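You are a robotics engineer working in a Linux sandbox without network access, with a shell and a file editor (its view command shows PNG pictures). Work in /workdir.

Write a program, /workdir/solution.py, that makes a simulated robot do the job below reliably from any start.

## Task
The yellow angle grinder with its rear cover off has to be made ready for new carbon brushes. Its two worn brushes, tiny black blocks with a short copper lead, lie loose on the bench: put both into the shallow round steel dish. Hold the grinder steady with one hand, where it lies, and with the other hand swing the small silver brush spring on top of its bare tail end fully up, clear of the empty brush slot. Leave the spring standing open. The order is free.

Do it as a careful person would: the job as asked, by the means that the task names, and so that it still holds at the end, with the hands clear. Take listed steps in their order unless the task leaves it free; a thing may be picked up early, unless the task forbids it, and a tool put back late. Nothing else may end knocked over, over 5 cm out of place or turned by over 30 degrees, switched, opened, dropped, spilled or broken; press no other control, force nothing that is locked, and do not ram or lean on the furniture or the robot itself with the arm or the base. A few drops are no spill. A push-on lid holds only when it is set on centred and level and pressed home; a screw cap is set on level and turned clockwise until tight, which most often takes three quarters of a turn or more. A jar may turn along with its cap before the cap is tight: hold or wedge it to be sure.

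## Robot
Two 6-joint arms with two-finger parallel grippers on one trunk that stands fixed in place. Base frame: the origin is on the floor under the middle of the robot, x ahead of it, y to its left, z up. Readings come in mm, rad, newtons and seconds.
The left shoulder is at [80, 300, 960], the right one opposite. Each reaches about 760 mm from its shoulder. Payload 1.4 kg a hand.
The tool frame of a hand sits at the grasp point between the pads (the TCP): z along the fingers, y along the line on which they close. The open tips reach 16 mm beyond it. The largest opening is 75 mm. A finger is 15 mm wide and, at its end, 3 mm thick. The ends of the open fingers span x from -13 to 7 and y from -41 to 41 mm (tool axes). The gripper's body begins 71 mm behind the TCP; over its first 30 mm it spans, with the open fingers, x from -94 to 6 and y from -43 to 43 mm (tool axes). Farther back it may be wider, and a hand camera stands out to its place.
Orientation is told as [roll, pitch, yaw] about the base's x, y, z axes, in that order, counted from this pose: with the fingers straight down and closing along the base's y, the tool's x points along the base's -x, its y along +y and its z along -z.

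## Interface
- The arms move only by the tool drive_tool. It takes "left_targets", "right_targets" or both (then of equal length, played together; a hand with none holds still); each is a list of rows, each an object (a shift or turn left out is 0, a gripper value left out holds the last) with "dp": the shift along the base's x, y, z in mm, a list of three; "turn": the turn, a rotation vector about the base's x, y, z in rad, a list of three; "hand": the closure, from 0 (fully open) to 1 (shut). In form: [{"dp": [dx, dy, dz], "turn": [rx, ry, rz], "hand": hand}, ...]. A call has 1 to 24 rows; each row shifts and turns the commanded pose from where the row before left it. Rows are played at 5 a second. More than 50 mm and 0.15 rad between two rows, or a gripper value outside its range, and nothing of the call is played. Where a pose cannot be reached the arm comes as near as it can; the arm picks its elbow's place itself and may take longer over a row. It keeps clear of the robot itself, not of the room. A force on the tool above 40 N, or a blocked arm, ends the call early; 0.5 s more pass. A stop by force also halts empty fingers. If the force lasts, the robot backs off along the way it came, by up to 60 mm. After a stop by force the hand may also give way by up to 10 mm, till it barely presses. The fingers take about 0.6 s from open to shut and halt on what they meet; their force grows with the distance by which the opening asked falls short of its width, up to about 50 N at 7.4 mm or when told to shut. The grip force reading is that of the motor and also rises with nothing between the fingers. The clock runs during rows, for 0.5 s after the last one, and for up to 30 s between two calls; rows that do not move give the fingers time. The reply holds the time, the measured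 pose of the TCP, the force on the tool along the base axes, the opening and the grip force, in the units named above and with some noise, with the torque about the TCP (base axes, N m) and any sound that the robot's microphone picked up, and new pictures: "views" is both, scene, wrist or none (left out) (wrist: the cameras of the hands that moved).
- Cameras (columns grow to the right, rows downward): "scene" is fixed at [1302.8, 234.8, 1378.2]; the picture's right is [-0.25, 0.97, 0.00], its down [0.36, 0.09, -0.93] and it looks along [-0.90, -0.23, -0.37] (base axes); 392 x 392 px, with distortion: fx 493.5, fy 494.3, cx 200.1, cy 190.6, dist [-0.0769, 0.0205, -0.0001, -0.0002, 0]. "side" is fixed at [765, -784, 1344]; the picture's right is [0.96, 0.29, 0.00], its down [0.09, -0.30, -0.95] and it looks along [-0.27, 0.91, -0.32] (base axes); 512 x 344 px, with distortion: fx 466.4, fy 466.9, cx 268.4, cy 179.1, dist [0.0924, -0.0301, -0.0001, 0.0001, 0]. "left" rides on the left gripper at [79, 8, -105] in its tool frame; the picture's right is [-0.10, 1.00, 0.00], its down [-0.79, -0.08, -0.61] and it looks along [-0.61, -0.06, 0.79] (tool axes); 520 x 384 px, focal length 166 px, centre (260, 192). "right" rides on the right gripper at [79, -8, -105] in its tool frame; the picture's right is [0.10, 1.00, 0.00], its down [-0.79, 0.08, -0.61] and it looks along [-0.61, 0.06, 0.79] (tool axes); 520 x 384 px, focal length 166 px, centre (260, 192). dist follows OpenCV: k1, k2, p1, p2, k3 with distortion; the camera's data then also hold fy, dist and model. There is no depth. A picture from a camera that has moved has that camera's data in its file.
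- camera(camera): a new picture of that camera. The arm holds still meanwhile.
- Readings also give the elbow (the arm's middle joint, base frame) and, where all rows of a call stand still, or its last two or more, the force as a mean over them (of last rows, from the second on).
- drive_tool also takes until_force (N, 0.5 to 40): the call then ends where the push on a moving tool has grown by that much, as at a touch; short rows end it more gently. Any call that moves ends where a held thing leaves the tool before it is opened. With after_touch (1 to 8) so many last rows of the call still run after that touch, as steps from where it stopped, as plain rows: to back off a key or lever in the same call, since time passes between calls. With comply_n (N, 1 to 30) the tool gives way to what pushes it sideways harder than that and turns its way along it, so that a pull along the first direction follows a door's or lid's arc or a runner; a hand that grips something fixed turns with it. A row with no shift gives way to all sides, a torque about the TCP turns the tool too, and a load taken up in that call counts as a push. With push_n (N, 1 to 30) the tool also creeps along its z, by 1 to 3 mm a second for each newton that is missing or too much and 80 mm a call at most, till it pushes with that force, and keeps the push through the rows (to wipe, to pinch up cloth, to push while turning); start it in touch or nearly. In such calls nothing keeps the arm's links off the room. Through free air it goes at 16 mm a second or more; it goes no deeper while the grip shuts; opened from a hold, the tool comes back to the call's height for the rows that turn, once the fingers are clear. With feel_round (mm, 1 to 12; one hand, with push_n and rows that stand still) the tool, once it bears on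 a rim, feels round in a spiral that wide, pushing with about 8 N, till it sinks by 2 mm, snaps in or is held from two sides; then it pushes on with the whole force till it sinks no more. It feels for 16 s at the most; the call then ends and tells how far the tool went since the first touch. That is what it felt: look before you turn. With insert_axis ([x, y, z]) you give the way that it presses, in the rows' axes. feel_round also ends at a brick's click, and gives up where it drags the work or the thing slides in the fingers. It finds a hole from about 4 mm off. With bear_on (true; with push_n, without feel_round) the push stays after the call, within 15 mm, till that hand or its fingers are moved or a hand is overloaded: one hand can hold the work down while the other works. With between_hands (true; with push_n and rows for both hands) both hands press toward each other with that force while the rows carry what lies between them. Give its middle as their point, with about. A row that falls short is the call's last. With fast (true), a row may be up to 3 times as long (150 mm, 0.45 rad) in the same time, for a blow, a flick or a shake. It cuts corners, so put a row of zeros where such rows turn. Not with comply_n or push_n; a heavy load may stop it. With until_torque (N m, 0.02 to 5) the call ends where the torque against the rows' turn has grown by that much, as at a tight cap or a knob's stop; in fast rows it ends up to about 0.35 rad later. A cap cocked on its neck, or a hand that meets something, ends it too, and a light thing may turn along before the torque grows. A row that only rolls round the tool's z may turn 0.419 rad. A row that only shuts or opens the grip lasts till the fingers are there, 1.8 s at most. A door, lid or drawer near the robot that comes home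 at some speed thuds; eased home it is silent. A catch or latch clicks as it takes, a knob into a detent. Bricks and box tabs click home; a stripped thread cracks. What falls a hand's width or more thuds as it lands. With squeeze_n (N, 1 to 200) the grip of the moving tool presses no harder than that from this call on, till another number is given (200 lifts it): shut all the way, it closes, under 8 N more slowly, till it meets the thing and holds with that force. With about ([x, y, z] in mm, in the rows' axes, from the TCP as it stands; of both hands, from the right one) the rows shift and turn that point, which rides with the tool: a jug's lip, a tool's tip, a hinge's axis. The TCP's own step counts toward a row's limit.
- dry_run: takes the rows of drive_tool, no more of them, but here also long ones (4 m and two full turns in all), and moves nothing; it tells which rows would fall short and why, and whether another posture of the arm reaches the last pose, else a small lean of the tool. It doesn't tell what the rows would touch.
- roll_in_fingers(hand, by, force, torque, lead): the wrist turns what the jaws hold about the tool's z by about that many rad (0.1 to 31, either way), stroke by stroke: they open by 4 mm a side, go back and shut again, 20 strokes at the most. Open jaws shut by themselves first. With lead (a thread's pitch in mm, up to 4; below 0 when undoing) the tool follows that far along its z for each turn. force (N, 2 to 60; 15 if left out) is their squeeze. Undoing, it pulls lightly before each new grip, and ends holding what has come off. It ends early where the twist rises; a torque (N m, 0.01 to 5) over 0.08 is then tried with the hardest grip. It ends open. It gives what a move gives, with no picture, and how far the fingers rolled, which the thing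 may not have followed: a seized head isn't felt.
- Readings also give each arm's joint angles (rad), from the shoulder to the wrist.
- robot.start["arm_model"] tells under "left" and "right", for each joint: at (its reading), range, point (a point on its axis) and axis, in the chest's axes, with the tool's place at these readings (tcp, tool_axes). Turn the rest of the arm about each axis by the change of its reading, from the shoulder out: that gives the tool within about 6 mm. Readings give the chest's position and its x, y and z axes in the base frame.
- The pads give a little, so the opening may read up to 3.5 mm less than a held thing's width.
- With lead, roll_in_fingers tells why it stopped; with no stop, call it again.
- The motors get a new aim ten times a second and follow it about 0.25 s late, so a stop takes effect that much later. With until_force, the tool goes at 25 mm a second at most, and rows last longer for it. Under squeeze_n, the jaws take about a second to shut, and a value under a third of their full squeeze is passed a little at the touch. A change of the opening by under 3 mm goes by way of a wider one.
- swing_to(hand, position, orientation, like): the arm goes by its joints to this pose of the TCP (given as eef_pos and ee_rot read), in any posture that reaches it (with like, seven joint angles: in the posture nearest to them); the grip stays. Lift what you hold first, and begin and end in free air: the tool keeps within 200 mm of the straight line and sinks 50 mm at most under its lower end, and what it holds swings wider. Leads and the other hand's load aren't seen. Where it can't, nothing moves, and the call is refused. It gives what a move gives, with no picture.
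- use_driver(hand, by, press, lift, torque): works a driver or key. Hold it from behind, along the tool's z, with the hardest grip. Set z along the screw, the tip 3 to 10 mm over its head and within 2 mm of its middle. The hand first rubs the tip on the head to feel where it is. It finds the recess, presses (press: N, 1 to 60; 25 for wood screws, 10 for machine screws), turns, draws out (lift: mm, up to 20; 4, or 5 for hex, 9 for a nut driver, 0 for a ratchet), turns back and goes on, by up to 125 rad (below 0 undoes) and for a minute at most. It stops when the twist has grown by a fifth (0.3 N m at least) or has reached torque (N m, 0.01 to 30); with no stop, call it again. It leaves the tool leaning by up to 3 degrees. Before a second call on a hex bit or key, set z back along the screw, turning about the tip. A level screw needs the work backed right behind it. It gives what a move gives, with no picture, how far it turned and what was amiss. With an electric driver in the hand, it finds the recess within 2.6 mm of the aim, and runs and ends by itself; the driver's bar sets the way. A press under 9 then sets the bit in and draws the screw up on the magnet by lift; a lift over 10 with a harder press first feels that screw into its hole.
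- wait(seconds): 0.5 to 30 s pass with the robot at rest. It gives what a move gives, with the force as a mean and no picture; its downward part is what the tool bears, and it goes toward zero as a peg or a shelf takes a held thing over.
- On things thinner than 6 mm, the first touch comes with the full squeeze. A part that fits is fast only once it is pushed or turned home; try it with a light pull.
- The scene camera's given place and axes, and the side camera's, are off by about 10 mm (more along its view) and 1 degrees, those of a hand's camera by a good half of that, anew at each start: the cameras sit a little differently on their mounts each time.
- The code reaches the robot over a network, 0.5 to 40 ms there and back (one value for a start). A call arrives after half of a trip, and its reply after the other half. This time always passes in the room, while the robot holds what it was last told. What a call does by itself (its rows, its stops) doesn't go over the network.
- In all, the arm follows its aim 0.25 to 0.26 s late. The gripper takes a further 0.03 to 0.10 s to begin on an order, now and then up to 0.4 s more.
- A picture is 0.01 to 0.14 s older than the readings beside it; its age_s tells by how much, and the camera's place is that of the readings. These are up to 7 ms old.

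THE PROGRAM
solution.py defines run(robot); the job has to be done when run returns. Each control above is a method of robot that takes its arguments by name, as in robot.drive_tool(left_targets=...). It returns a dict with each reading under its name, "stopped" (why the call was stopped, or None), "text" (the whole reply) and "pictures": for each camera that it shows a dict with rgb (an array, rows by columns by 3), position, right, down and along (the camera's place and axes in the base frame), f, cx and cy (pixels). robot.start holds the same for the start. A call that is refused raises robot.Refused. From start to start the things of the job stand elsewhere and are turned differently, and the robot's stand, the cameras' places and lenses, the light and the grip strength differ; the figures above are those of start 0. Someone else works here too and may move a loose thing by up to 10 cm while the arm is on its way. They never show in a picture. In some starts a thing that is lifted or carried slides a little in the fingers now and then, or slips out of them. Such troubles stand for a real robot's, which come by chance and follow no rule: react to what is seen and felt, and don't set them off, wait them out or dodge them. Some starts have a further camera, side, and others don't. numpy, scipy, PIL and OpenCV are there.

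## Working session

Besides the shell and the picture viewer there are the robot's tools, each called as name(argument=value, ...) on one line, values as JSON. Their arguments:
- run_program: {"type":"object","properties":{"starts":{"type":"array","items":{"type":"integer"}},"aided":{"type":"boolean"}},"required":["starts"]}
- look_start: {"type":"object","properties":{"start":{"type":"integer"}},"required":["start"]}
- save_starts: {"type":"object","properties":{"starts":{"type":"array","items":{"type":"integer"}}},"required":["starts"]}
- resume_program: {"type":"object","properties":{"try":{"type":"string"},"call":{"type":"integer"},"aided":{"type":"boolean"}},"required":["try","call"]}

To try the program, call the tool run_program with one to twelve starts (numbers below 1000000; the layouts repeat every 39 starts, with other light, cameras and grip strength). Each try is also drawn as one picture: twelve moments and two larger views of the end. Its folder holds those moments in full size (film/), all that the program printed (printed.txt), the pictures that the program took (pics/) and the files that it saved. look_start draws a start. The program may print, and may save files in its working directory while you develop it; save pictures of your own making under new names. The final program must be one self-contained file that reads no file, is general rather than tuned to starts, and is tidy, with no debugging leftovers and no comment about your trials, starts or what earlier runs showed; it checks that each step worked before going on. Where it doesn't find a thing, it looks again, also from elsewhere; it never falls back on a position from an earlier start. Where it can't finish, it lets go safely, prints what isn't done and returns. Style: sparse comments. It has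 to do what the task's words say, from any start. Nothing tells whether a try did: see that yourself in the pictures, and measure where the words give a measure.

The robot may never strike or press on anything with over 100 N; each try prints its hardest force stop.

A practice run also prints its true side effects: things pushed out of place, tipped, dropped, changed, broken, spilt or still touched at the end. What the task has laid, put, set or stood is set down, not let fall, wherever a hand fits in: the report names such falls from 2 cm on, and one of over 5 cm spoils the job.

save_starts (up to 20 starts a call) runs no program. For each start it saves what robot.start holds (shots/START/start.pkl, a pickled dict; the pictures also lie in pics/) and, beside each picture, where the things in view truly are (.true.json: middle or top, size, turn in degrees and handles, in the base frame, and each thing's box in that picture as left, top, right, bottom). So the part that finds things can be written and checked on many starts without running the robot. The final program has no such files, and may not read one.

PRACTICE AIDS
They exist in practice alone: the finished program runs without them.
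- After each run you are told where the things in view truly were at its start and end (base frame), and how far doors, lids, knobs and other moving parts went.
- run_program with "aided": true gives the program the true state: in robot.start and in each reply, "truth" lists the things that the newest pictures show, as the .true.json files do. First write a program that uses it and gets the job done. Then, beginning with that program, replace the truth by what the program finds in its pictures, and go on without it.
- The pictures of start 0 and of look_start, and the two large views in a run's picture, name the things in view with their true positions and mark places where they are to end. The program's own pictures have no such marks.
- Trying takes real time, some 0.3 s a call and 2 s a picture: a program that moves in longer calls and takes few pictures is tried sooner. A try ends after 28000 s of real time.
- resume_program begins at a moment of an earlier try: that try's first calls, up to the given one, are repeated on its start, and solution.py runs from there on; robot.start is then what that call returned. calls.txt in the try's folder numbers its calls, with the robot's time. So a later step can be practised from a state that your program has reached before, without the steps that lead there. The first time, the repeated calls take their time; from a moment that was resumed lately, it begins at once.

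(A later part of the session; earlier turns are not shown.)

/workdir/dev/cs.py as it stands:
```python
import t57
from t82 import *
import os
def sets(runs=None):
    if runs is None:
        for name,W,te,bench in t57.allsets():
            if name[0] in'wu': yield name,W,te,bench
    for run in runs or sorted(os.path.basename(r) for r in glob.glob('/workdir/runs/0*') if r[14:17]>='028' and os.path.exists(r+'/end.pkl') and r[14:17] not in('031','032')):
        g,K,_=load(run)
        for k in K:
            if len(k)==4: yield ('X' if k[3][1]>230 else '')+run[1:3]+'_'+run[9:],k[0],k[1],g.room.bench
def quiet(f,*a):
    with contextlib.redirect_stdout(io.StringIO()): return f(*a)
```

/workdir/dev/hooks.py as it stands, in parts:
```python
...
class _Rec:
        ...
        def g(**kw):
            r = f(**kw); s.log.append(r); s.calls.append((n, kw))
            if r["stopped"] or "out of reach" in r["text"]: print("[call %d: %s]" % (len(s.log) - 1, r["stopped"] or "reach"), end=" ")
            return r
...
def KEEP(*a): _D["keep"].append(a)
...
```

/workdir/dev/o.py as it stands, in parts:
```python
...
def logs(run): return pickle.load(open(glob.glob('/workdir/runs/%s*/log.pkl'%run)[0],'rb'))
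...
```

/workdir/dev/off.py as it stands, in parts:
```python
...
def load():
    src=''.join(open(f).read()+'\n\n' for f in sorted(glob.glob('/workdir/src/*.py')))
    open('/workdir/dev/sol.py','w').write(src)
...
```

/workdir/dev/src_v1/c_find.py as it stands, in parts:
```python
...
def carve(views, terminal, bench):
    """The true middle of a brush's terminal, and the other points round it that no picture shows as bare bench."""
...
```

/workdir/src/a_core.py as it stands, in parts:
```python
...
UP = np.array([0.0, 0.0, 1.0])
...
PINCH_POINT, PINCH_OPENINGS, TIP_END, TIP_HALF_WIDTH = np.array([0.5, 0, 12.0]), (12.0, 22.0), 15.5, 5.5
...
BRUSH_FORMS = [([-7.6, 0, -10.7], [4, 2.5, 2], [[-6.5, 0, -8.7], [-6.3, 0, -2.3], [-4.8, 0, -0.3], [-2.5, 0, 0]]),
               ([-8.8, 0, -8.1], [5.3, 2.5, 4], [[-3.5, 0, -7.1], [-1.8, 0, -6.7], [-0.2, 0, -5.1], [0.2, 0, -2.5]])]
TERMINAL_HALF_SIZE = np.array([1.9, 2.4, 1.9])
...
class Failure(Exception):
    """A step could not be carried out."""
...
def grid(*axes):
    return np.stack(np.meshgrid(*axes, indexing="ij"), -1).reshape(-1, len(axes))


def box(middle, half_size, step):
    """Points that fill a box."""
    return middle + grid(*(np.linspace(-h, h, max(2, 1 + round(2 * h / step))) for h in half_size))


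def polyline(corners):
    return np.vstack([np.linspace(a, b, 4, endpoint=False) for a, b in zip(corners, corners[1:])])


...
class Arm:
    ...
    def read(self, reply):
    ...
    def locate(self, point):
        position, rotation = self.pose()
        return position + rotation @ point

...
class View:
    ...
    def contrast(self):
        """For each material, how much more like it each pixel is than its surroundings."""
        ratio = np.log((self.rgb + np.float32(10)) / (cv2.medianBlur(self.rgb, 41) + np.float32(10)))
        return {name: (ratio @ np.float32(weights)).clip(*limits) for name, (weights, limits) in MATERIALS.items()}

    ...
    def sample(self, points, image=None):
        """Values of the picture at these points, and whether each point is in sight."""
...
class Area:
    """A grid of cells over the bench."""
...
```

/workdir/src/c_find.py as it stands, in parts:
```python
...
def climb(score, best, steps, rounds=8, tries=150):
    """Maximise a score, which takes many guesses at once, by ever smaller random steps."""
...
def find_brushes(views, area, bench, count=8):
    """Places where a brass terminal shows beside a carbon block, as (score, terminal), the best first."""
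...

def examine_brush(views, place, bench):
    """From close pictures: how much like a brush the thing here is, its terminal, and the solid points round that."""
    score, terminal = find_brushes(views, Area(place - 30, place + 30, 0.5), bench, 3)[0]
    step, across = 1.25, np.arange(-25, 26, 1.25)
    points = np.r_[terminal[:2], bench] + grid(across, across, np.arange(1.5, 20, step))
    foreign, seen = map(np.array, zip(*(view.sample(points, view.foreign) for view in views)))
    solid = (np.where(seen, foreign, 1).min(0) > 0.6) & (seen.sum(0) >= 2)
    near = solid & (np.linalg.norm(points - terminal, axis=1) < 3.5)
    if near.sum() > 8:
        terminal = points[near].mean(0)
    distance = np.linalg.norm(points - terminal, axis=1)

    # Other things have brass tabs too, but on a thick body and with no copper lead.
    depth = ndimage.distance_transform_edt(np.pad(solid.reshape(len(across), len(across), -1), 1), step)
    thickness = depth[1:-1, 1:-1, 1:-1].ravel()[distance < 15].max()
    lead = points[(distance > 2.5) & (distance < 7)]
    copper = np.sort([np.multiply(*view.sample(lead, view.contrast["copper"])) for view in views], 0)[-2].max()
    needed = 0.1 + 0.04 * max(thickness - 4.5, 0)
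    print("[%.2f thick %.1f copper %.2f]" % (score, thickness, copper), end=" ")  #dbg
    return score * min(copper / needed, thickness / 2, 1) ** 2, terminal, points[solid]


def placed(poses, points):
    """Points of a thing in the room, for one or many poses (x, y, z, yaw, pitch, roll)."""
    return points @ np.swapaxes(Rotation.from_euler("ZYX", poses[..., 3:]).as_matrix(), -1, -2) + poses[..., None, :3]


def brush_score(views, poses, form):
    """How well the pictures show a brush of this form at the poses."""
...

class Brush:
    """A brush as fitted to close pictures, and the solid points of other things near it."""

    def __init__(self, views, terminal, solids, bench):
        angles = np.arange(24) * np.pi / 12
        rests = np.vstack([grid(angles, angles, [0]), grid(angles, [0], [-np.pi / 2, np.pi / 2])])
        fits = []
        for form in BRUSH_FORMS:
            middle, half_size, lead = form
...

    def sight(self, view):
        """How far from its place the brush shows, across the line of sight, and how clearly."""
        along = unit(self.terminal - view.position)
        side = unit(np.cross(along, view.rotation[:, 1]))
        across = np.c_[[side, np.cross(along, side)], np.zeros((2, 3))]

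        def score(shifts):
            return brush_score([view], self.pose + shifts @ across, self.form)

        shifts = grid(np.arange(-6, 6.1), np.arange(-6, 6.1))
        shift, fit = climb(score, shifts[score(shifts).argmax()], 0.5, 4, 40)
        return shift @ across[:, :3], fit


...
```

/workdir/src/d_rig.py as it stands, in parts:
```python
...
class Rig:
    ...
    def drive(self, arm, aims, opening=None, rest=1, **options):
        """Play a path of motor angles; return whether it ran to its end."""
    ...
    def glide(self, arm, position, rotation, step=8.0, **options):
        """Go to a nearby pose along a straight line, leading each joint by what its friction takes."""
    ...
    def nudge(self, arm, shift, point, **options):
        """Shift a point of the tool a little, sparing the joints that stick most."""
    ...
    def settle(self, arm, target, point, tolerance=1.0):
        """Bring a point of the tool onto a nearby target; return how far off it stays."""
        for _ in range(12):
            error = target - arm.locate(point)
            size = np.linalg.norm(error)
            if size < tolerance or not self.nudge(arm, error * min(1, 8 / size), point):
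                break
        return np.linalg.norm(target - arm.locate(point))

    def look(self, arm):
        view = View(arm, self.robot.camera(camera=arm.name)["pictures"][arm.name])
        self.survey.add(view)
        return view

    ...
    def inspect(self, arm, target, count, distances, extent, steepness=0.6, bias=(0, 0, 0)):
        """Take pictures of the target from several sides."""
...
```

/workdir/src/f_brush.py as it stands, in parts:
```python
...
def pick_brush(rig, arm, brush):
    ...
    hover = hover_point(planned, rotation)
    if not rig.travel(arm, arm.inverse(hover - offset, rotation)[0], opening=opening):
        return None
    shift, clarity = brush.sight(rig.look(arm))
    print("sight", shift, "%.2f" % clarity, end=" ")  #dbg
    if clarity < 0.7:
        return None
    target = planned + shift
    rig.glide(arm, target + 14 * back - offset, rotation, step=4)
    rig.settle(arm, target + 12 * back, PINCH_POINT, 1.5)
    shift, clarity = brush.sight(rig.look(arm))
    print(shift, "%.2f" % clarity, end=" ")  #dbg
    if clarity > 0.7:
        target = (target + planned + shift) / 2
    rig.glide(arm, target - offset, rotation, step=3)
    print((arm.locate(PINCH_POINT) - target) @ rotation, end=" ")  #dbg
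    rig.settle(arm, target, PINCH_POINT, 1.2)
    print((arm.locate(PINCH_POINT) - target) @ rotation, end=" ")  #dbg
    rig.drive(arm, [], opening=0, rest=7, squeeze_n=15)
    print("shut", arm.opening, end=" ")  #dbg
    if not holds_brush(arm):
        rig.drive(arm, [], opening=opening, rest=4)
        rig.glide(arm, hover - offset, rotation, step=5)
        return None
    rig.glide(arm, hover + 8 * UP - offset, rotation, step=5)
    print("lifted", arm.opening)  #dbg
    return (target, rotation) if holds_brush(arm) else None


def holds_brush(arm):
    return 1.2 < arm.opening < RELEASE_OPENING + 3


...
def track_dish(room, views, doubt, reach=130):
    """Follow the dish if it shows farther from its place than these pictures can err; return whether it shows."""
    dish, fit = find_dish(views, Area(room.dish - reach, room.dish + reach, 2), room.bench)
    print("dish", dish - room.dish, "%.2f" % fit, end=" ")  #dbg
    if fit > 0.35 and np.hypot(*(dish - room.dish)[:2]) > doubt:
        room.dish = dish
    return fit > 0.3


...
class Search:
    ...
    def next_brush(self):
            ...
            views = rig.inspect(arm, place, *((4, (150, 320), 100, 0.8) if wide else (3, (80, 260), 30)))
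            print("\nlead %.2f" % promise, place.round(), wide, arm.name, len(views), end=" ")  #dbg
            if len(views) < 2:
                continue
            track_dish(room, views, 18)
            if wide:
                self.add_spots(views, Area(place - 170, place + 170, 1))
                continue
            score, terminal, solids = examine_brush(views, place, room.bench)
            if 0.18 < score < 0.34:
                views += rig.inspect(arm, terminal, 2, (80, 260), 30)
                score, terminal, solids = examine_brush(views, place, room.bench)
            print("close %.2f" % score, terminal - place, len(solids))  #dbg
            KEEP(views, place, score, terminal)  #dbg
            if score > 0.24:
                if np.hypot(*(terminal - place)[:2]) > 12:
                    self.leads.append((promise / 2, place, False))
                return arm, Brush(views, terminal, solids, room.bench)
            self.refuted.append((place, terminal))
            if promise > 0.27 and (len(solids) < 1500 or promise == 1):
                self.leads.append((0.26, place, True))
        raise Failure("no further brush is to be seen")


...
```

```bash
cd /workdir && python - <<'E'
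p='src/c_find.py';s=open(p).read()
def rep(a,b):
    global s
    assert a in s,a
    s=s.replace(a,b)
a=s.index("def examine_brush");b=s.index("def placed")
s=s[:a]+s[b:]
a=s.index("class Brush:");b=s.index("    def sight(")
s=s[:a]+'''def carve(views, points):
    """How surely each point is solid: in no picture does the bench show behind it."""
    foreign, seen = map(np.array, zip(*(view.sample(points, view.foreign) for view in views)))
    return np.where(seen, foreign, 1).min(0) * (seen.sum(0) >= 2)


class Brush:
    """A brush as fitted to close pictures, how much the thing is like one, and the solid points of things near it."""

    def __init__(self, views, place, bench):
        self.brass, terminal = find_brushes(views, Area(place - 30, place + 30, 0.5), bench, 3)[0]
        points = box(np.r_[terminal[:2], bench + 10], [25, 25, 8.75], 1.25)
        solid = carve(views, points)
        near = (solid > 0.6) & (np.linalg.norm(points - terminal, axis=1) < 3.5)
        self._fit(views, points[near].mean(0) if near.sum() > 8 else terminal, bench)
        distance, raised = cKDTree(self.points).query(points)[0], points[:, 2] > self.floor + 2.5
        self.others = points[(solid > 0.95) & (distance > 3.5) & raised]

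        # Other things have brass tabs too, but on a bulky body and with no copper lead.
        shell = raised & (np.abs(distance - 5) < 1.5) & (np.linalg.norm(points - self.grips[1], axis=1) < 12)
        bulk = (solid[shell] > 0.6).sum() / max(shell.sum(), 1)
        lead = points[np.abs(np.linalg.norm(points - self.terminal, axis=1) - 4.7) < 2.3]
        copper = np.sort([np.multiply(*view.sample(lead, view.contrast["copper"])) for view in views], 0)[-2].max()
        block = carve(views, box(self.grips[1], [1.5] * 3, 1.5)).mean()
        self.likeness = self.brass * np.clip(min(block / 0.7, (0.25 + min(copper, 0.25) - bulk) / 0.1), 0, 1) ** 2
        print("[%.2f bulk %.2f copper %.2f block %.2f]" % (self.brass, bulk, copper, block), end=" ")  #dbg

    def _fit(self, views, terminal, bench):
        angles = np.arange(24) * np.pi / 12
        rests = np.vstack([grid(angles, angles, [0]), grid(angles, [0], [-np.pi / 2, np.pi / 2])])
        fits = []
        for form in BRUSH_FORMS:
            middle, half_size, lead = form
            outline = np.vstack([box(0, TERMINAL_HALF_SIZE, 4), box(middle, half_size, 3),
                                 polyline(lead) + [0, 0.8, 0], polyline(lead) - [0, 0.8, 0]])
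            poses = np.c_[np.tile(terminal, (len(rests), 1)), rests]
            poses = poses[np.abs(placed(poses, outline)[..., 2].min(1) - bench) < 7]
            for pose in poses[np.argsort(0.17 * (poses[:, 4] != 0) - brush_score(views, poses, form))[:3]]:
                pose, fit = climb(lambda p: brush_score(views, p, form), pose, [0.7, 0.7, 0.7, 0.1, 0, 0], 5, 60)
                fits.append((fit - 0.17 * (pose[4] != 0), pose, form, outline))
        _, self.pose, self.form, outline = max(fits, key=lambda fit: fit[0])
        self.terminal, self.points = self.pose[:3], placed(self.pose, outline)
        self.grips = placed(self.pose, np.array([[0, 0, 0], self.form[0]]))
        self.floor = (2 * self.points[:, 2].min() + bench) / 3

'''+s[b:]
open(p,'w').write(s)
p='src/f_brush.py';s=open(p).read()
a=s.index("            score, terminal, solids = examine_brush");b=s.index('        raise Failure("no further')
s=s[:a]+'''            brush = Brush(views, place, room.bench)
            if brush.brass > 0.16 and 0.08 < brush.likeness < 0.34:
                views += rig.inspect(arm, brush.terminal, 2, (80, 260), 30)
                brush = Brush(views, place, room.bench)
            print("close %.2f" % brush.likeness, brush.terminal - place, "wu"[brush.form[1][2] > 3], np.degrees(brush.pose[3:]).round())  #dbg
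            KEEP(views, place, brush.likeness, brush.terminal)  #dbg
            if brush.likeness > 0.22:
                if np.hypot(*(brush.terminal - place)[:2]) > 12:
                    self.leads.append((promise / 2, place, False))
                return arm, brush
            self.refuted.append((place, brush.terminal))
            if promise == 1 or promise > 0.27 and brush.brass < 0.2:
                self.leads.append((0.26, place, True))
'''+s[b:]
rep('''    print("dish", dish - room.dish, "%.2f" % fit, end=" ")  #dbg''','''    print("dish", dish - room.dish if fit > 0.3 else "", "%.2f" % fit, end=" ")  #dbg''')
rep('''    rig.glide(arm, target + 14 * back - offset, rotation, step=4)
    rig.settle(arm, target + 12 * back, PINCH_POINT, 1.5)
    shift, clarity = brush.sight(rig.look(arm))
    print(shift, "%.2f" % clarity, end=" ")  #dbg
    if clarity > 0.7:
        target = (target + planned + shift) / 2
    rig.glide(arm, target - offset, rotation, step=3)
    print((arm.locate(PINCH_POINT) - target) @ rotation, end=" ")  #dbg
    rig.settle(arm, target, PINCH_POINT, 1.2)
    print((arm.locate(PINCH_POINT) - target) @ rotation, end=" ")  #dbg
    rig.drive(arm, [], opening=0, rest=7, squeeze_n=15)
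    print("shut", arm.opening, end=" ")  #dbg
    if not holds_brush(arm):
        rig.drive(arm, [], opening=opening, rest=4)
        rig.glide(arm, hover - offset, rotation, step=5)
        return None
    rig.glide(arm, hover + 8 * UP - offset, rotation, step=5)
    print("lifted", arm.opening)  #dbg
    return (target, rotation) if holds_brush(arm) else None
''','''    held = False
    if rig.glide(arm, target + 14 * back - offset, rotation, step=4) and rig.settle(arm, target + 12 * back, PINCH_POINT, 1.5) < 5:
        shift, clarity = brush.sight(rig.look(arm))
        print(shift, "%.2f" % clarity, end=" ")  #dbg
        if clarity > 0.7:
            target = (target + planned + shift) / 2
        if rig.glide(arm, target - offset, rotation, step=3) and rig.settle(arm, target, PINCH_POINT, 1.2) < 5:
            print((arm.locate(PINCH_POINT) - target) @ rotation, end=" ")  #dbg
            rig.drive(arm, [], opening=0, rest=7, squeeze_n=15)
            print("shut", arm.opening, end=" ")  #dbg
            held = holds_brush(arm)
            if not held:
                rig.drive(arm, [], opening=opening, rest=4)
    rig.glide(arm, hover + 8 * UP - offset, rotation, step=5)
    print("lifted", arm.opening)  #dbg
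    return (target, rotation) if held and holds_brush(arm) else None
''')
open(p,'w').write(s)
p='src/d_rig.py';s=open(p).read()
rep('''        for _ in range(12):
            error = target - arm.locate(point)
            size = np.linalg.norm(error)
            if size < tolerance or not self.nudge(arm, error * min(1, 8 / size), point):
                break
''','''        sizes = [np.inf] * 3
        for _ in range(12):
            error = target - arm.locate(point)
            sizes.append(np.linalg.norm(error))
            stuck = sizes[-1] > max(4, sizes[-4] - 1)
            if sizes[-1] < tolerance or stuck or not self.nudge(arm, error * min(1, 8 / sizes[-1]), point):
                break
''')
open(p,'w').write(s)
E
cd dev; cat > t87.py <<'E'
from cs import *
T=[];F=[]
for name,W,pl,bench in sets():
    f=io.StringIO()
    with contextlib.redirect_stdout(f): b=Brush(W,pl,bench)
    if name[0]=='X': F.append('%.2f'%b.likeness)
    elif b.likeness<.4 or b.likeness<b.brass: print(name,'%.2f'%b.likeness,f.getvalue(),len(b.others))
    else: T.append('%d'%len(b.others))
print(*F);print(*T)
L,C=logs('033_start91');g=load('033_start91','held');a=g.left
for i in range(160,176):
    if 'left_eef_pos' in L[i]: print(i,list(C[i][1])[0][:5],len(list(C[i][1].values())[0]),np.array(L[i]['left_eef_pos']),L[i]['left_force'],L[i]['left_gripper_width'],L[i]['left_finger_force'])
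E
python t87.py
```

```text
u38 0.39 [0.39 bulk 0.01 copper 0.20 block 1.00]  0
w12 0.36 [0.36 bulk 0.30 copper 0.53 block 1.00]  861
28_41 0.40 [0.40 bulk 0.00 copper 0.22 block 1.00]  1
29_46 0.31 [0.31 bulk 0.02 copper 0.31 block 0.99]  5
30_52 0.01 [0.06 bulk 0.00 copper 0.02 block 0.21]  57
33_51 0.37 [0.37 bulk 0.00 copper 0.23 block 1.00]  3
33_51 0.29 [0.29 bulk 0.26 copper 0.33 block 1.00]  747
33_60 0.36 [0.36 bulk 0.00 copper 0.08 block 0.92]  0
0.00 0.00 0.00 0.00 0.00 0.00 0.00 0.00 0.00 0.00 0.00 0.00 0.00 0.00 0.00 0.00 0.00 0.00 0.00 0.00 0.00
5 0 3 17 0 1 764 0 2 7 2 1375 2 7 26 1 68 0 2 14 1 0 0 5 1 0 0 2 58 12 23 20 23 56 1 66 148 7 0 1 2 1 0
160 left_ 7 [ 559.9  306.3 1035.7] [-2.9, -0.4, 0.1] 74.7 0.1
161 left_ 2 [ 560.6  308.2 1032.9] [1.5, 0.5, 1.0] 74.7 0.0
162 left_ 2 [ 561.   308.9 1031.8] [-10.3, -1.7, -4.3] 74.7 0.2
164 left_ 9 [578.1 302.7 986.7] [0.0, -0.3, 3.2] 74.7 0.2
165 left_ 2 [577.4 302.  984.3] [-1.8, 0.8, 1.5] 74.7 0.0
166 left_ 2 [577.4 301.8 984.5] [1.5, 0.7, 2.8] 74.7 0.1
167 left_ 2 [577.4 301.6 984.4] [2.0, 2.6, 2.9] 74.7 0.0
168 left_ 2 [577.6 301.5 984.4] [-3.8, 2.1, 1.8] 74.7 0.1
169 left_ 2 [577.6 301.3 984.4] [-6.5, 1.1, 0.0] 74.7 0.1
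170 left_ 2 [577.9 300.6 984.4] [-6.5, 2.1, 0.8] 74.7 0.1
171 left_ 7 [578.1 291.2 982.1] [-3.7, -0.7, -0.9] 64.7 17.2
172 right 15 [576.8 293.3 981.8] [-0.2, 0.1, 2.2] 60.2 17.0
173 right 15 [576.7 293.7 981.9] [0.5, 0.0, 1.0] 60.2 16.9
174 right 4 [576.7 293.4 981.8] [-1.1, 0.2, -0.2] 60.2 17.5
```

```bash
cd /workdir; ls; wc -l src/*.py; cat dev/build.py; cat src/a_core.py src/h_run.py
```

```text
dev
pics
runs
shots
solution.py
src
start0
  501 src/a_core.py
  100 src/b_room.py
  240 src/c_find.py
  186 src/d_rig.py
   51 src/e_map.py
  252 src/f_brush.py
  177 src/g_spring.py
   21 src/h_run.py
 1528 total
import sys,glob,re
src='\n\n'.join(open(f).read().rstrip('\n')+'\n' for f in sorted(glob.glob('/workdir/src/*.py')))
if sys.argv[1]=='final': src=''.join(l for l in src.splitlines(True) if not l.rstrip().endswith('#dbg'))
else: src+=open('/workdir/dev/hooks.py').read()
if len(sys.argv)>2: src+=open(sys.argv[2]).read()
compile(src,'s','exec');open('/workdir/solution.py','w').write(src);print(src.count('\n'),'lines')
"""Put the worn brushes into the dish, then hold the grinder and open its brush spring.

All lengths are in mm and all angles in rad.  The arms' readings are off by
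several degrees, so each arm is calibrated against its own camera as it goes.
"""
import functools

import cv2
import numpy as np
from scipy import ndimage, signal, sparse
from scipy.optimize import least_squares, minimize
from scipy.sparse.csgraph import connected_components
from scipy.spatial import cKDTree
from scipy.spatial.transform import Rotation

UP = np.array([0.0, 0.0, 1.0])
FINGERS_DOWN = np.diag([-1.0, 1.0, -1.0])
MAX_OPENING, PUSH_OPENING, FINGER_SPHERES = 75.0, 26.0, 46
# Along a finger: z, half its thickness, and the x of its slanted edge.
FINGER_SECTIONS = [(13, 2, -7), (7, 2.5, -10), (0, 3.2, -13), (-8, 4, -20), (-17, 5, -30), (-27, 6.3, -42),
                   (-38, 7.7, -55), (-50, 9.2, -70), (-62, 11, -86)]
FINGERTIP_OUTLINE = np.array([[-5.5, 0, 14.3], [5.5, 0.3, 15.3], [5.5, 2.5, 15.3], [7.5, 6, -4.7]])

PINCH_POINT, PINCH_OPENINGS, TIP_END, TIP_HALF_WIDTH = np.array([0.5, 0, 12.0]), (12.0, 22.0), 15.5, 5.5
BARRED = 100.0

WORKSPACE = (260, -560), (900, 520)
# First looks of the right hand, mirrored for the left: bearing, reach and height; swing, lean and roll.
LOOKS = [(0.3, 350, 1120, -0.7, 1.3, -1.0), (0.1, 470, 1100, 0.6, 0.6, -1.2), (0.1, 510, 1110, 0.3, 0.6, -1.5),
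         (0.0, 660, 1120, 0.5, 1.3, -1.1), (0.5, 540, 1110, -0.2, 0.8, -1.5), (0.45, 500, 1100, 0.0, 0.7, 0.0),
         (0.4, 510, 1120, -0.6, 0.7, 1.3), (0.7, 510, 1120, -0.3, 1.2, 1.5), (0.0, 380, 1110, 0.6, 0.7, 1.5)]
DISH_RADIUS, DISH_HEIGHT, DISH_FLOOR = 74.0, 41.0, 14.0
TRAVEL_GAP, RELEASE_HEIGHT, RELEASE_OPENING = 32.0, DISH_FLOOR + 16, 13.0
# Weights of the log colours, and the limits of their sum.
MATERIALS = {"brass": ([0.9, 0.7, -0.9], (-0.3, 1)), "brass on steel": ([0, 1, -1], (-0.1, 0.6)),
             "carbon": ([-1.2, -0.4, 0.6], (-0.1, 0.8)), "copper": ([1, -1.25, 0.25], (0, 1))}
# The brushes, from the middle of the terminal: the block's middle, its half size, and the course of the lead.
BRUSH_FORMS = [([-7.6, 0, -10.7], [4, 2.5, 2], [[-6.5, 0, -8.7], [-6.3, 0, -2.3], [-4.8, 0, -0.3], [-2.5, 0, 0]]),
               ([-8.8, 0, -8.1], [5.3, 2.5, 4], [[-3.5, 0, -7.1], [-1.8, 0, -6.7], [-0.2, 0, -5.1], [0.2, 0, -2.5]])]
TERMINAL_HALF_SIZE = np.array([1.9, 2.4, 1.9])

# The grinder's frame: the origin is the top of the spring's post, y runs toward the gear head.
GRINDER_TILT, POST_HEIGHT = np.radians(8.6), 53.0
GRINDER_AXIS = np.array([-5.0, 0.0, -25.5])
BODY_SECTIONS = np.array([[-60, 17, 28], [-40, 18, 30], [-20, 20, 32], [15, 33, 33], [32, 33, 33],
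                          [50, 33, 33], [68, 33, 33], [82, 33, 33], [114, 35, 42]], float)
BODY_END, HEAD_GRIP = 123.0, (-5, 182, -15)
SPRING_SHUT, SPRING_SWING, SPRING_LENGTH, SPRING_LEVEL = np.radians(-118.5), np.radians(80), 10.1, -0.5
SPRING_OPEN, PUSH_END, FINGERTIP_THICKNESS = np.radians(74), 7.3, 2.8
# Patches on top of the tail: x from and to, y from and to, z, and how much red they show.
HOLDER_PATCHES = [(-9, 0, -5.8, -5.7, -2.8, 1), (-9, 0, -15.8, -15.7, -2.8, 1), (-9, -8.9, -14.4, -6, -2.8, 1),
                  (-0.5, -0.4, -14.4, -6, -2.8, 1), (-7.15, -2, -13.8, -7, -2.8, 0), (-8.4, -1, -17.8, -17.7, -2.8, 0),
                  (-11, -10.9, -14.4, -6, -2.8, 0), (1.5, 1.6, -14.4, -6, -2.8, 0), (-0.3, 0, 0, 0.1, 0, 1)]
TAIL_PATCHES = HOLDER_PATCHES + [(-18.5, -16, -26, 1, -4.3, 1), (6, 8.5, -22, 1, -4.3, 1), (-20, 10, -27.5, -26, -7, 1),
                                 (-13, 3, -22, -19, -6.8, 0), (-8, -4, -3, 0, -6, 0)]


class Failure(Exception):
    """A step could not be carried out."""


# ---------------------------------------------------------------- geometry

def turn(vector):
    return Rotation.from_rotvec(vector).as_matrix()


def turn_vector(matrix):
    return Rotation.from_matrix(matrix).as_rotvec()


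def unit(v):
    return v / np.linalg.norm(v, axis=-1, keepdims=True)


def wrap(angle):
    return (angle + np.pi) % (2 * np.pi) - np.pi


def heading(angle):
    return np.stack([np.cos(angle), np.sin(angle), np.zeros_like(angle)], -1)


def skew(v):
    s = np.zeros(v.shape[:-1] + (3, 3))
    s[..., 0, 1], s[..., 0, 2], s[..., 1, 2] = -v[..., 2], v[..., 1], -v[..., 0]
    return s - np.swapaxes(s, -1, -2)


def grid(*axes):
    return np.stack(np.meshgrid(*axes, indexing="ij"), -1).reshape(-1, len(axes))


def box(middle, half_size, step):
    """Points that fill a box."""
    return middle + grid(*(np.linspace(-h, h, max(2, 1 + round(2 * h / step))) for h in half_size))


def polyline(corners):
    return np.vstack([np.linspace(a, b, 4, endpoint=False) for a, b in zip(corners, corners[1:])])


def attitude(azimuth, lean, roll=0.0):
    """Tool axes with the fingers leaning out of the vertical toward the azimuth."""
    angles = np.stack(np.broadcast_arrays(azimuth, -np.asarray(lean), -np.asarray(roll)), -1)
    return Rotation.from_euler("ZYZ", angles).as_matrix() @ FINGERS_DOWN


# -------------------------------------------------------------------- arms

class Arm:
    """Kinematics of one arm, and what has been learnt about its errors."""

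    BACKLASH = np.radians([0.13, 0, 0, 0, 0, 0])

    def __init__(self, start, name):
        self.name = name
        model = start["arm_model"][name]
        chest, axes = np.array(start["chest position"]), np.array(start["chest axes"])
        self.joints = [i for i, a in enumerate(model["axis"]) if np.any(a)]
        self.zero = np.array(model["at"])[self.joints]
        self.limits = np.array(model["range"])[self.joints]
        self.points = np.array(model["point"])[self.joints] @ axes + chest
        self.axes = unit(np.array(model["axis"])[self.joints] @ axes)
        self.tcp = np.array(model["tcp"]) @ axes + chest
        self.tool = turn(turn_vector((np.array(model["tool_axes"]) @ axes).T))
        p, a = self.points, self.axes
        wrist = p[5] + a[5] * ((p[4] - p[5]) @ a[5])
        self.wrist_in_tool = (wrist - self.tcp) @ self.tool
        self.lengths = [np.linalg.norm(v) for v in (p[2] - p[1], p[3] - p[2], wrist - p[3])]
        self.shape_zero = self._shape(self.tcp, self.tool)[0]
        self.signs = np.sign([wrap(self._shape(*self.forward(self.zero + 0.05 * e)[:2])[0]
                                   - self.shape_zero) @ e for e in np.eye(6)])

        self.q, self.play = self.zero, np.zeros(6)
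        self.read(start)
        self.play = np.zeros(6)
        picture = start["pictures"][name]
        position, rotation = self.forward(self.q)[:2]
        camera = turn(turn_vector(np.array([picture[k] for k in ("right", "down", "along")]).T))
        self.focal, self.centre = picture["f"], np.array([picture["cx"], picture["cy"]]) - 0.5
        self.picture_shape = picture["rgb"].shape[:2]
        self.lens_nominal = (picture["position"] - position) @ rotation, rotation.T @ camera
        # Joint offsets, sag under gravity, shift and turn of the camera on its mount.
        self.calibration = np.zeros(18)
        self.aim = self.home = self.q.copy()

    def read(self, reply):
        self.position = np.array(reply[self.name + "_eef_pos"])
        self.rotation = Rotation.from_euler("xyz", reply[self.name + "_ee_rot"]).as_matrix() @ FINGERS_DOWN
        self.opening = reply[self.name + "_gripper_width"]
        self.force = np.array(reply[self.name + "_force"])
        q = np.array(reply[self.name + "_joint angles"])[self.joints]
        position, rotation, points, axes = self.forward(q)
        jacobian = np.vstack([np.cross(axes, position - points).T / 0.1, axes.T / 1e-3, np.eye(6) / 1e-3])
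        error = np.r_[(self.position - position) / 0.1, turn_vector(self.rotation @ rotation.T) / 1e-3, np.zeros(6)]
        q = q + np.linalg.lstsq(jacobian, error, rcond=None)[0]
        self.q, self.play = q, np.clip(self.play - (q - self.q), -self.BACKLASH, self.BACKLASH)

    def forward(self, q):
        """Tool position and axes, and each joint's point and axis."""
        rotation, shift, points, axes = np.eye(3), np.zeros(3), [], []
        for point, axis, step in zip(self.points, self.axes, turn(self.axes * (q - self.zero)[:, None])):
            points.append(rotation @ point + shift)
            axes.append(rotation @ axis)
            shift = shift + rotation @ (point - step @ point)
            rotation = rotation @ step
        return rotation @ self.tcp + shift, rotation @ self.tool, np.array(points), np.array(axes)

    def _shape(self, position, rotation):
        """The six geometric angles of the arm for tool poses, and the cosine of the elbow's bend."""
        upper, fore, hand = self.lengths
        wrist = position + rotation @ self.wrist_in_tool - self.points[0]
        azimuth = np.arctan2(wrist[..., 1], wrist[..., 0])
        out, side = heading(azimuth), heading(azimuth + np.pi / 2)
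        x, z = rotation[..., 0], rotation[..., 2]
        lean = np.arctan2((z * out).sum(-1), -z[..., 2])
        shoulder = self.points[1] - self.points[0]
        r = np.hypot(wrist[..., 0], wrist[..., 1]) - np.hypot(*shoulder[:2]) - hand * np.sin(lean)
        h = wrist[..., 2] - shoulder[2] + hand * np.cos(lean)
        stretch = (r * r + h * h - upper ** 2 - fore ** 2) / (2 * upper * fore)
        bend = np.arccos(np.clip(stretch, -1, 1))
        rise = np.arctan2(r, h) - np.arctan2(fore * np.sin(bend), upper + fore * np.cos(bend))
        across = unit(np.cross(side, z))
        roll = np.arctan2((x * np.cross(z, across)).sum(-1), (x * across).sum(-1))
        swing = np.arcsin(np.clip((z * side).sum(-1), -1, 1))
        return np.stack([azimuth, rise, bend, np.pi - lean - rise - bend, swing, roll], -1), stretch

    def inverse(self, position, rotation):
        """Motor angles that truly bring the tool to these poses, and their margin to the arm's limits."""
        shape, stretch = self._shape(position, rotation)
        q = self.zero + self.signs * wrap(shape - self.shape_zero) - self.calibration[:6] - self.play
        if q.ndim == 1:
            q = q - self.calibration[6:12] * self.levers(q)
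        margin = np.minimum(q - self.limits[:, 0], self.limits[:, 1] - q).min(-1)
        return q, np.minimum(margin, (0.975 - stretch) * 2)

    def levers(self, q):
        """How strongly the hand's weight loads each joint."""
        position, rotation, points, axes = self.forward(q)
        load = np.cross(position + rotation @ [-45.0, 0.0, -110.0] - points, -UP)
        return (load * axes).sum(1) / [400, 400, 400, 130, 55, 55]

    def true_angles(self, q):
        return q + self.calibration[:6] + self.calibration[6:12] * self.levers(q) + self.play

    def pose(self, q=None):
        return self.forward(self.true_angles(self.q if q is None else q))[:2]

    def locate(self, point):
        position, rotation = self.pose()
        return position + rotation @ point

    def lens(self):
        """The camera's place and axes in the tool frame."""
        place, axes = self.lens_nominal
        return place + self.calibration[12:15], axes @ turn(self.calibration[15:])

    def free_mask(self, opening):
        """The part of the camera's picture that the hand itself does not hide."""
        mask, (place, axes) = np.full(self.picture_shape, 255, np.uint8), self.lens()
        finger = np.array([[8, -2, 18], [-8, -2, 18], [8, 5, 18], [12, 24, -62], [14, 22, -76], [-92, -4, -66]])
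        parts = [grid([-95, 12], [-50, 50], [-88, -62]), grid([-80, -8], [-35, 35], [-150, -85])]
        for part in parts + [(finger + [0, opening / 2, 0]) * [1, side, 1] for side in (-1, 1)]:
            local = (part - place) @ axes
            pixels = local[:, :2] / np.maximum(local[:, 2:], 10) * self.focal + self.centre
            cv2.fillConvexPoly(mask, cv2.convexHull(pixels.round().astype(np.int32)), 0)
        return mask

    def raised(self, q, angle):
        """The same posture, lifted at the shoulder."""
        return q - angle * self.signs[1] * np.eye(6)[1]

    def reach(self, point):
        return np.hypot(*(point - self.points[0])[:2])

    def azimuth(self, point):
        d = np.asarray(point) - self.points[0]
        return np.arctan2(d[..., 1], d[..., 0])


# ------------------------------------------------- pictures and calibration

class View:
    """A picture of a hand camera and the place it was taken from."""

    def __init__(self, arm, picture):
        self.arm, self.rgb, self.f, self.centre = arm, picture["rgb"], arm.focal, arm.centre
        self.q, self.opening, self.levers = arm.q + arm.play, arm.opening, arm.levers(arm.q)
        self.play = np.zeros(6)
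        self.place()
        self.free = arm.free_mask(arm.opening)
        self.light = np.log(self.rgb.astype(np.float32).mean(2) + 10)

    def yellow(self):
        red, green, blue = cv2.split(self.rgb.astype(np.float32))
        return np.clip((np.minimum(red, 1.4 * green) - blue) / (red + 25) * 4 - 1.2, 0, 1)

    def contrast(self):
        """For each material, how much more like it each pixel is than its surroundings."""
        ratio = np.log((self.rgb + np.float32(10)) / (cv2.medianBlur(self.rgb, 41) + np.float32(10)))
        return {name: (ratio @ np.float32(weights)).clip(*limits) for name, (weights, limits) in MATERIALS.items()}

    def foreign(self):
        """How surely each pixel shows something other than the bench around it."""
        small = cv2.resize(self.rgb, None, fx=0.25, fy=0.25, interpolation=cv2.INTER_AREA)
        bench = cv2.resize(cv2.medianBlur(small, 25), self.rgb.shape[1::-1])
        ratio = np.log((cv2.GaussianBlur(self.rgb.astype(np.float32), (0, 0), 0.6) + 4) / (bench + 4.0))
        blue, bright = ratio[..., 2] - ratio[..., 0], ratio.mean(2)
        sign = np.max([blue / 0.16, -blue / 0.35, np.abs(bright) / 0.8], 0).clip(0, 1)
        return ndimage.grey_closing(sign.astype(np.float32), 3)

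    def place(self):
        """Update the pose; return its derivatives by the joints' play and by the calibration."""
        arm = self.arm
        q = self.q + arm.calibration[:6] + arm.calibration[6:12] * self.levers + self.play
        self.tool_position, self.tool_rotation, points, axes = arm.forward(q)
        place, lens = arm.lens()
        self.position = self.tool_position + self.tool_rotation @ place
        self.rotation = self.tool_rotation @ lens
        by_joint = np.vstack([np.cross(axes, self.position - points).T, axes.T])
        by_mount = np.zeros((6, 6))
        by_mount[:3, :3], by_mount[3:, 3:] = self.tool_rotation, self.rotation
        return by_joint, np.hstack([by_joint, by_joint * self.levers, by_mount])

    def project(self, points):
        local = (points - self.position) @ self.rotation
        depth = np.maximum(local[..., 2:], 1e-3)
        return local[..., :2] / depth * self.f + self.centre

    def rays(self, pixels):
        plane = (pixels - self.centre) / self.f
        return unit(np.concatenate([plane, np.ones_like(plane[..., :1])], -1) @ self.rotation.T)

    def sample(self, points, image=None):
        """Values of the picture at these points, and whether each point is in sight."""
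        pixels = self.project(points).astype(np.float32)
        flat = pixels.reshape(-1, 2)
        padded = np.pad(flat, ((0, -len(flat) % 1024), (0, 0))).reshape(-1, 1024, 2)
        image = self.rgb if image is None else image
        values = cv2.remap(image, padded, None, cv2.INTER_LINEAR, borderMode=cv2.BORDER_REPLICATE)
        seen = cv2.remap(self.free, padded, None, cv2.INTER_LINEAR).ravel()[:len(flat)] == 255
        values = values.reshape((-1,) + image.shape[2:])[:len(flat)]
        return values.reshape(pixels.shape[:-1] + image.shape[2:]), seen.reshape(pixels.shape[:-1])

    def on_plane(self, image, area, height):
        """The picture as it falls on a level area (rows along x), and where that area is in sight."""
        (x, y), step = area.corner, area.step
        to_room = np.array([[0, step, x], [step, 0, y], [0, 0, height]]) - np.outer(self.position, UP)
        lens = np.array([[self.f, 0, self.centre[0]], [0, self.f, self.centre[1]], [0, 0, 1]])
        warp = lens @ self.rotation.T @ to_room
        values, free = (cv2.warpPerspective(i, warp, area.shape[::-1], flags=cv2.INTER_LINEAR | cv2.WARP_INVERSE_MAP)
                        for i in (image, self.free))
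        rows, columns = np.ogrid[:area.shape[0], :area.shape[1]]
        return values, (free == 255) & (warp[2, 0] * columns + warp[2, 1] * rows + warp[2, 2] > 15)


class Area:
    """A grid of cells over the bench."""

    def __init__(self, low, high, step):
        self.corner, self.step = np.array(low[:2], float), step
        self.shape = tuple(int(n) + 1 for n in (np.array(high[:2]) - self.corner) / step)
        self.xy = self.corner + step * np.moveaxis(np.indices(self.shape), 0, -1)

    def distance(self, point):
        return np.hypot(self.xy[..., 0] - point[0], self.xy[..., 1] - point[1])

    def blur(self, image, size):
        return cv2.GaussianBlur(np.asarray(image, np.float32), (0, 0), size / self.step)


class Survey:
    """Bundle adjustment of features, camera poses and the arms' calibration."""

    PLAY = np.radians([0.07, 0.04, 0.04, 0.06, 0.1, 0.1])
    SPREAD = np.r_[np.radians([1.5, 0.7, 0.7, 3, 2, 2]), np.radians([1e-3, 0.4, 0.3, 0.4, 0.2, 0.1]),
                   5, 5, 5, np.radians([0.6, 0.6, 0.2])]

    def __init__(self, arms):
        self.arms = arms
        self.sift = cv2.SIFT_create(1500, contrastThreshold=0.012, edgeThreshold=8, enable_precise_upscale=True)
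        self.mean = np.zeros(18 * len(arms))
        self.information = np.diag(np.tile(self.SPREAD, len(arms)) ** -2.0)
        self.learnt = self.information
        self.restart()

    def restart(self):
        """Forget the features but keep what they told about the arms."""
        self.mean = np.concatenate([arm.calibration for arm in self.arms])
        self.information = self.learnt
        self.views, self.links, self.first = [], [], [0]

    def add(self, view):
        grey = cv2.cvtColor(view.rgb, cv2.COLOR_RGB2GRAY)
        grey = (255 * (grey / 255.0) ** 0.7).astype(np.uint8)
        keys, words = self.sift.detectAndCompute(grey, cv2.erode(view.free, np.ones((21, 21), np.uint8)))
        view.pixels = np.array([k.pt for k in keys]).reshape(-1, 2)
        view.words = np.sqrt(words / words.sum(1, keepdims=True)) if keys else np.zeros((0, 128))
        gaps = [np.linalg.norm(v.position - view.position) + 150 * np.linalg.norm(v.rotation - view.rotation)
                for v in self.views]
        for i in np.argsort(gaps)[:8]:
            self.links.append(self._match(self.views[i], view) + [self.first[i], self.first[-1]])
        self.views.append(view)
        self.first.append(self.first[-1] + len(view.pixels))

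    def sight_fingers(self, arm):
        """Pin the camera on its mount by where the open fingertips show in its pictures."""
        views = [v for v in self.views if v.arm is arm and v.opening > MAX_OPENING - 2]
        bright = np.percentile([v.rgb.mean(2) for v in views], 80, axis=0)
        image = ndimage.gaussian_filter(np.log(np.minimum(bright, np.percentile(bright, 60)) + 10), 0.7)
        view, k = views[0], 18 * self.arms.index(arm) + 12
        shifts = grid(np.arange(-7, 7, 0.1), np.arange(-7, 7, 0.1))
        for side in (-1, 1):
            outline = (FINGERTIP_OUTLINE + [0, MAX_OPENING / 2, 0]) * [1, side, 1]
            corners = view.project(view.tool_position + outline @ view.tool_rotation.T)
            contrast = np.zeros(len(shifts))
            for a, b in zip(corners, corners[1:]):
                normal = unit((b - a)[::-1] * [1, -1])
                normal *= np.sign(normal @ (a + b - 2 * corners.mean(0)))
                for point in np.linspace(a, b, 9)[1:-1]:
                    outside, inside = (ndimage.map_coordinates(image, (point + n + shifts).T[::-1], order=1)
                                       for n in (normal, -normal))
                    contrast += (outside - inside) / 21
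            if contrast.max() < 0.12:
                continue
            place, axes = arm.lens()
            local = (outline[1] - place) @ axes
            by_local = np.c_[np.eye(2), -local[:2] / local[2]] * view.f / local[2]
            jacobian = np.zeros((2, len(self.mean)))
            jacobian[:, k:k + 6] = by_local @ np.hstack([-axes.T, skew(local)])
            self._observe(jacobian, shifts[contrast.argmax()], 0.4)

    def level(self, slope):
        """Use the knowledge that the bench, which shows with this slope, is level."""
        jacobian = np.zeros((2, len(self.mean)))
        for view in self.views:
            k = 18 * self.arms.index(view.arm)
            jacobian[:, k:k + 18] += view.place()[1][3:5] / len(self.views)
        self._observe(jacobian, np.array([-slope[1], slope[0]]), 0.001)

    def _observe(self, jacobian, error, spread):
        error = error + jacobian @ (np.concatenate([arm.calibration for arm in self.arms]) - self.mean)
        self.information = self.information + jacobian.T @ jacobian / spread ** 2
        self.mean = self.mean + np.linalg.solve(self.information, jacobian.T @ error / spread ** 2)

    @staticmethod
    def _match(a, b):
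        none = np.zeros((0, 2), int)
        if min(len(a.words), len(b.words)) < 15:
            return none
        likeness = a.words @ b.words.T
        second, best = np.partition(likeness, -2, axis=1)[:, -2:].T
        j = likeness.argmax(1)
        i = np.nonzero((likeness.argmax(0)[j] == np.arange(len(j))) & (1 - best < 0.62 * (1 - second)) & (best > 0.9))[0]
        j = j[i]
        ra, rb, base = a.rays(a.pixels[i]), b.rays(b.pixels[j]), b.position - a.position
        plausible = np.linalg.norm(ra - rb, axis=1) < 0.15 + np.linalg.norm(base) / 50
        if np.linalg.norm(base) > 30:
            plausible &= (np.abs((unit(np.cross(base, ra)) * rb).sum(1)) < 0.15) & ((ra - rb) @ unit(base) > -0.15)
        i, j = i[plausible], j[plausible]
        if len(i) < 15:
            return none
        _, good = cv2.findEssentialMat((a.pixels[i] - a.centre) / a.f, (b.pixels[j] - b.centre) / b.f,
                                       np.eye(3), cv2.RANSAC, 0.999, 1 / a.f)
        return none if good is None or good.sum() < 14 else np.c_[i, j][good.ravel() > 0]

    def _tracks(self):
        """For each sighting of a feature: its view, its track and its pixel."""
        links, total = np.vstack(self.links), self.first[-1]
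        label = connected_components(sparse.coo_matrix((np.ones(len(links)), links.T), (total, total)), False)[1]
        view = np.repeat(np.arange(len(self.views)), np.diff(self.first))
        keep = np.unique(label * len(self.views) + view, return_index=True)[1]
        keep = keep[np.bincount(label[keep])[label[keep]] >= 2]
        track = np.unique(label[keep], return_inverse=True)[1]
        return view[keep], track, np.vstack([(v.pixels - v.centre) / v.f for v in self.views])[keep]

    def solve(self, rounds=4, doubt=1.5):
        """Refine everything; doubt is the pixel error still believed in the first round."""
        views, n = self.views, len(self.views)
        if not sum(map(len, self.links)):
            return
        index, track, seen = self._tracks()
        count, focal = track.max() + 1, views[0].f
        anchor = np.unique(track, return_index=True)[1]
        origin = np.array([v.position for v in views])[index[anchor]]
        basis = np.array([v.rotation for v in views])[index[anchor]]
        # Each feature is a direction from its first camera and an inverse depth.
        state = np.c_[seen[anchor], np.full(count, 1e-3)]

        def blocks(jacobian, columns, width):
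            return sparse.bsr_matrix((jacobian, columns, np.arange(len(columns) + 1)),
                                     shape=(2 * len(columns), width * jacobian.shape[2])).tocsr()

        for step in range(-3, rounds):
            chain = np.zeros((6 * n, 6 * n + len(self.mean)))
            for i, v in enumerate(views):
                k, rows = 6 * n + 18 * self.arms.index(v.arm), slice(6 * i, 6 * i + 6)
                chain[rows, rows], chain[rows, k:k + 18] = v.place()
            axes = np.array([v.rotation.T for v in views])[index]
            base = origin[track] - np.array([v.position for v in views])[index]
            by_state = np.concatenate([basis[track][:, :, :2], base[:, :, None]], 2)
            ray = np.einsum("nij,nj->ni", by_state, state[track]) + basis[track][:, :, 2]
            local = np.einsum("nij,nj->ni", axes, ray)
            depth = np.maximum(local[:, 2:], 0.05)
            error = (seen - local[:, :2] / depth) * focal
            size = np.linalg.norm(error, axis=1)
            scale = max(0.6, doubt * 0.7 ** step) * (30 if step == -3 else 1)
            weight = ((local[:, 2] > 0.05) / np.sqrt(1 + (size / scale) ** 2) / 0.4)[:, None]
            by_ray = (axes[:, :2] - local[:, :2, None] / depth[:, None] * axes[:, 2:]) * (weight * focal / depth)[:, None]
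            by_point, residual = by_ray @ by_state, (error * weight).ravel()
            normal = np.tile(np.diag([1.0, 1.0, 1e4]), (count, 1, 1))
            np.add.at(normal, track, by_point.transpose(0, 2, 1) @ by_point)
            inverse = sparse.bsr_matrix((np.linalg.inv(normal), np.arange(count), np.arange(count + 1))).tocsr()
            points = blocks(by_point, track, count)
            pull = points.T @ residual
            if step >= 0:
                cameras = blocks(np.concatenate([-by_ray * state[track, 2, None, None], by_ray @ skew(ray)], 2), index, n)
                mixed = cameras.T @ points
                reduced = (cameras.T @ cameras - mixed @ inverse @ mixed.T).toarray()
                prior = np.diag(np.r_[np.tile(self.PLAY, n) ** -2.0, np.zeros(len(self.mean))])
                prior[6 * n:, 6 * n:] = self.information
                away = np.concatenate([v.play for v in views] + [arm.calibration for arm in self.arms])
                away[6 * n:] -= self.mean
                covariance = np.linalg.inv(chain.T @ reduced @ chain + prior)
                change = covariance @ (chain.T @ (cameras.T @ residual - mixed @ (inverse @ pull)) - prior @ away)
                pull = pull - mixed.T @ (chain @ change)
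                for v, d in zip(views, change[:6 * n].reshape(-1, 6)):
                    v.play += d
                for arm, d in zip(self.arms, change[6 * n:].reshape(-1, 18)):
                    arm.calibration += d
            state += (inverse @ pull).reshape(-1, 3)
            state[:, 2] = state[:, 2].clip(-1e-4, 0.04)

        self.learnt = np.linalg.inv(covariance[6 * n:, 6 * n:])
        for i, v in enumerate(views):
            v.place()
            v.support = int(((index == i) & (size < 1)).sum())
# ------------------------------------------------------------------- the job

def withdraw(rig):
    for arm in rig.arms:
        rig.park(arm)


def run(robot):
    rig = Rig(robot)
    MARK("start", rig)  #dbg
    for step, undone in ((map_room, "the brushes and the spring are untouched"),
                         (stow_brushes, "the brushes are not both in the dish"),
                         (open_spring, "the spring does not stand fully open"),
                         (withdraw, "the hands are not both back at rest")):
        try:
            step(rig)
        except (Failure, robot.Refused) as reason:
            print("Not done: %s (%s)." % (undone, reason))
            if rig.room is None:
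                return
        MARK(step.__name__)  #dbg
```

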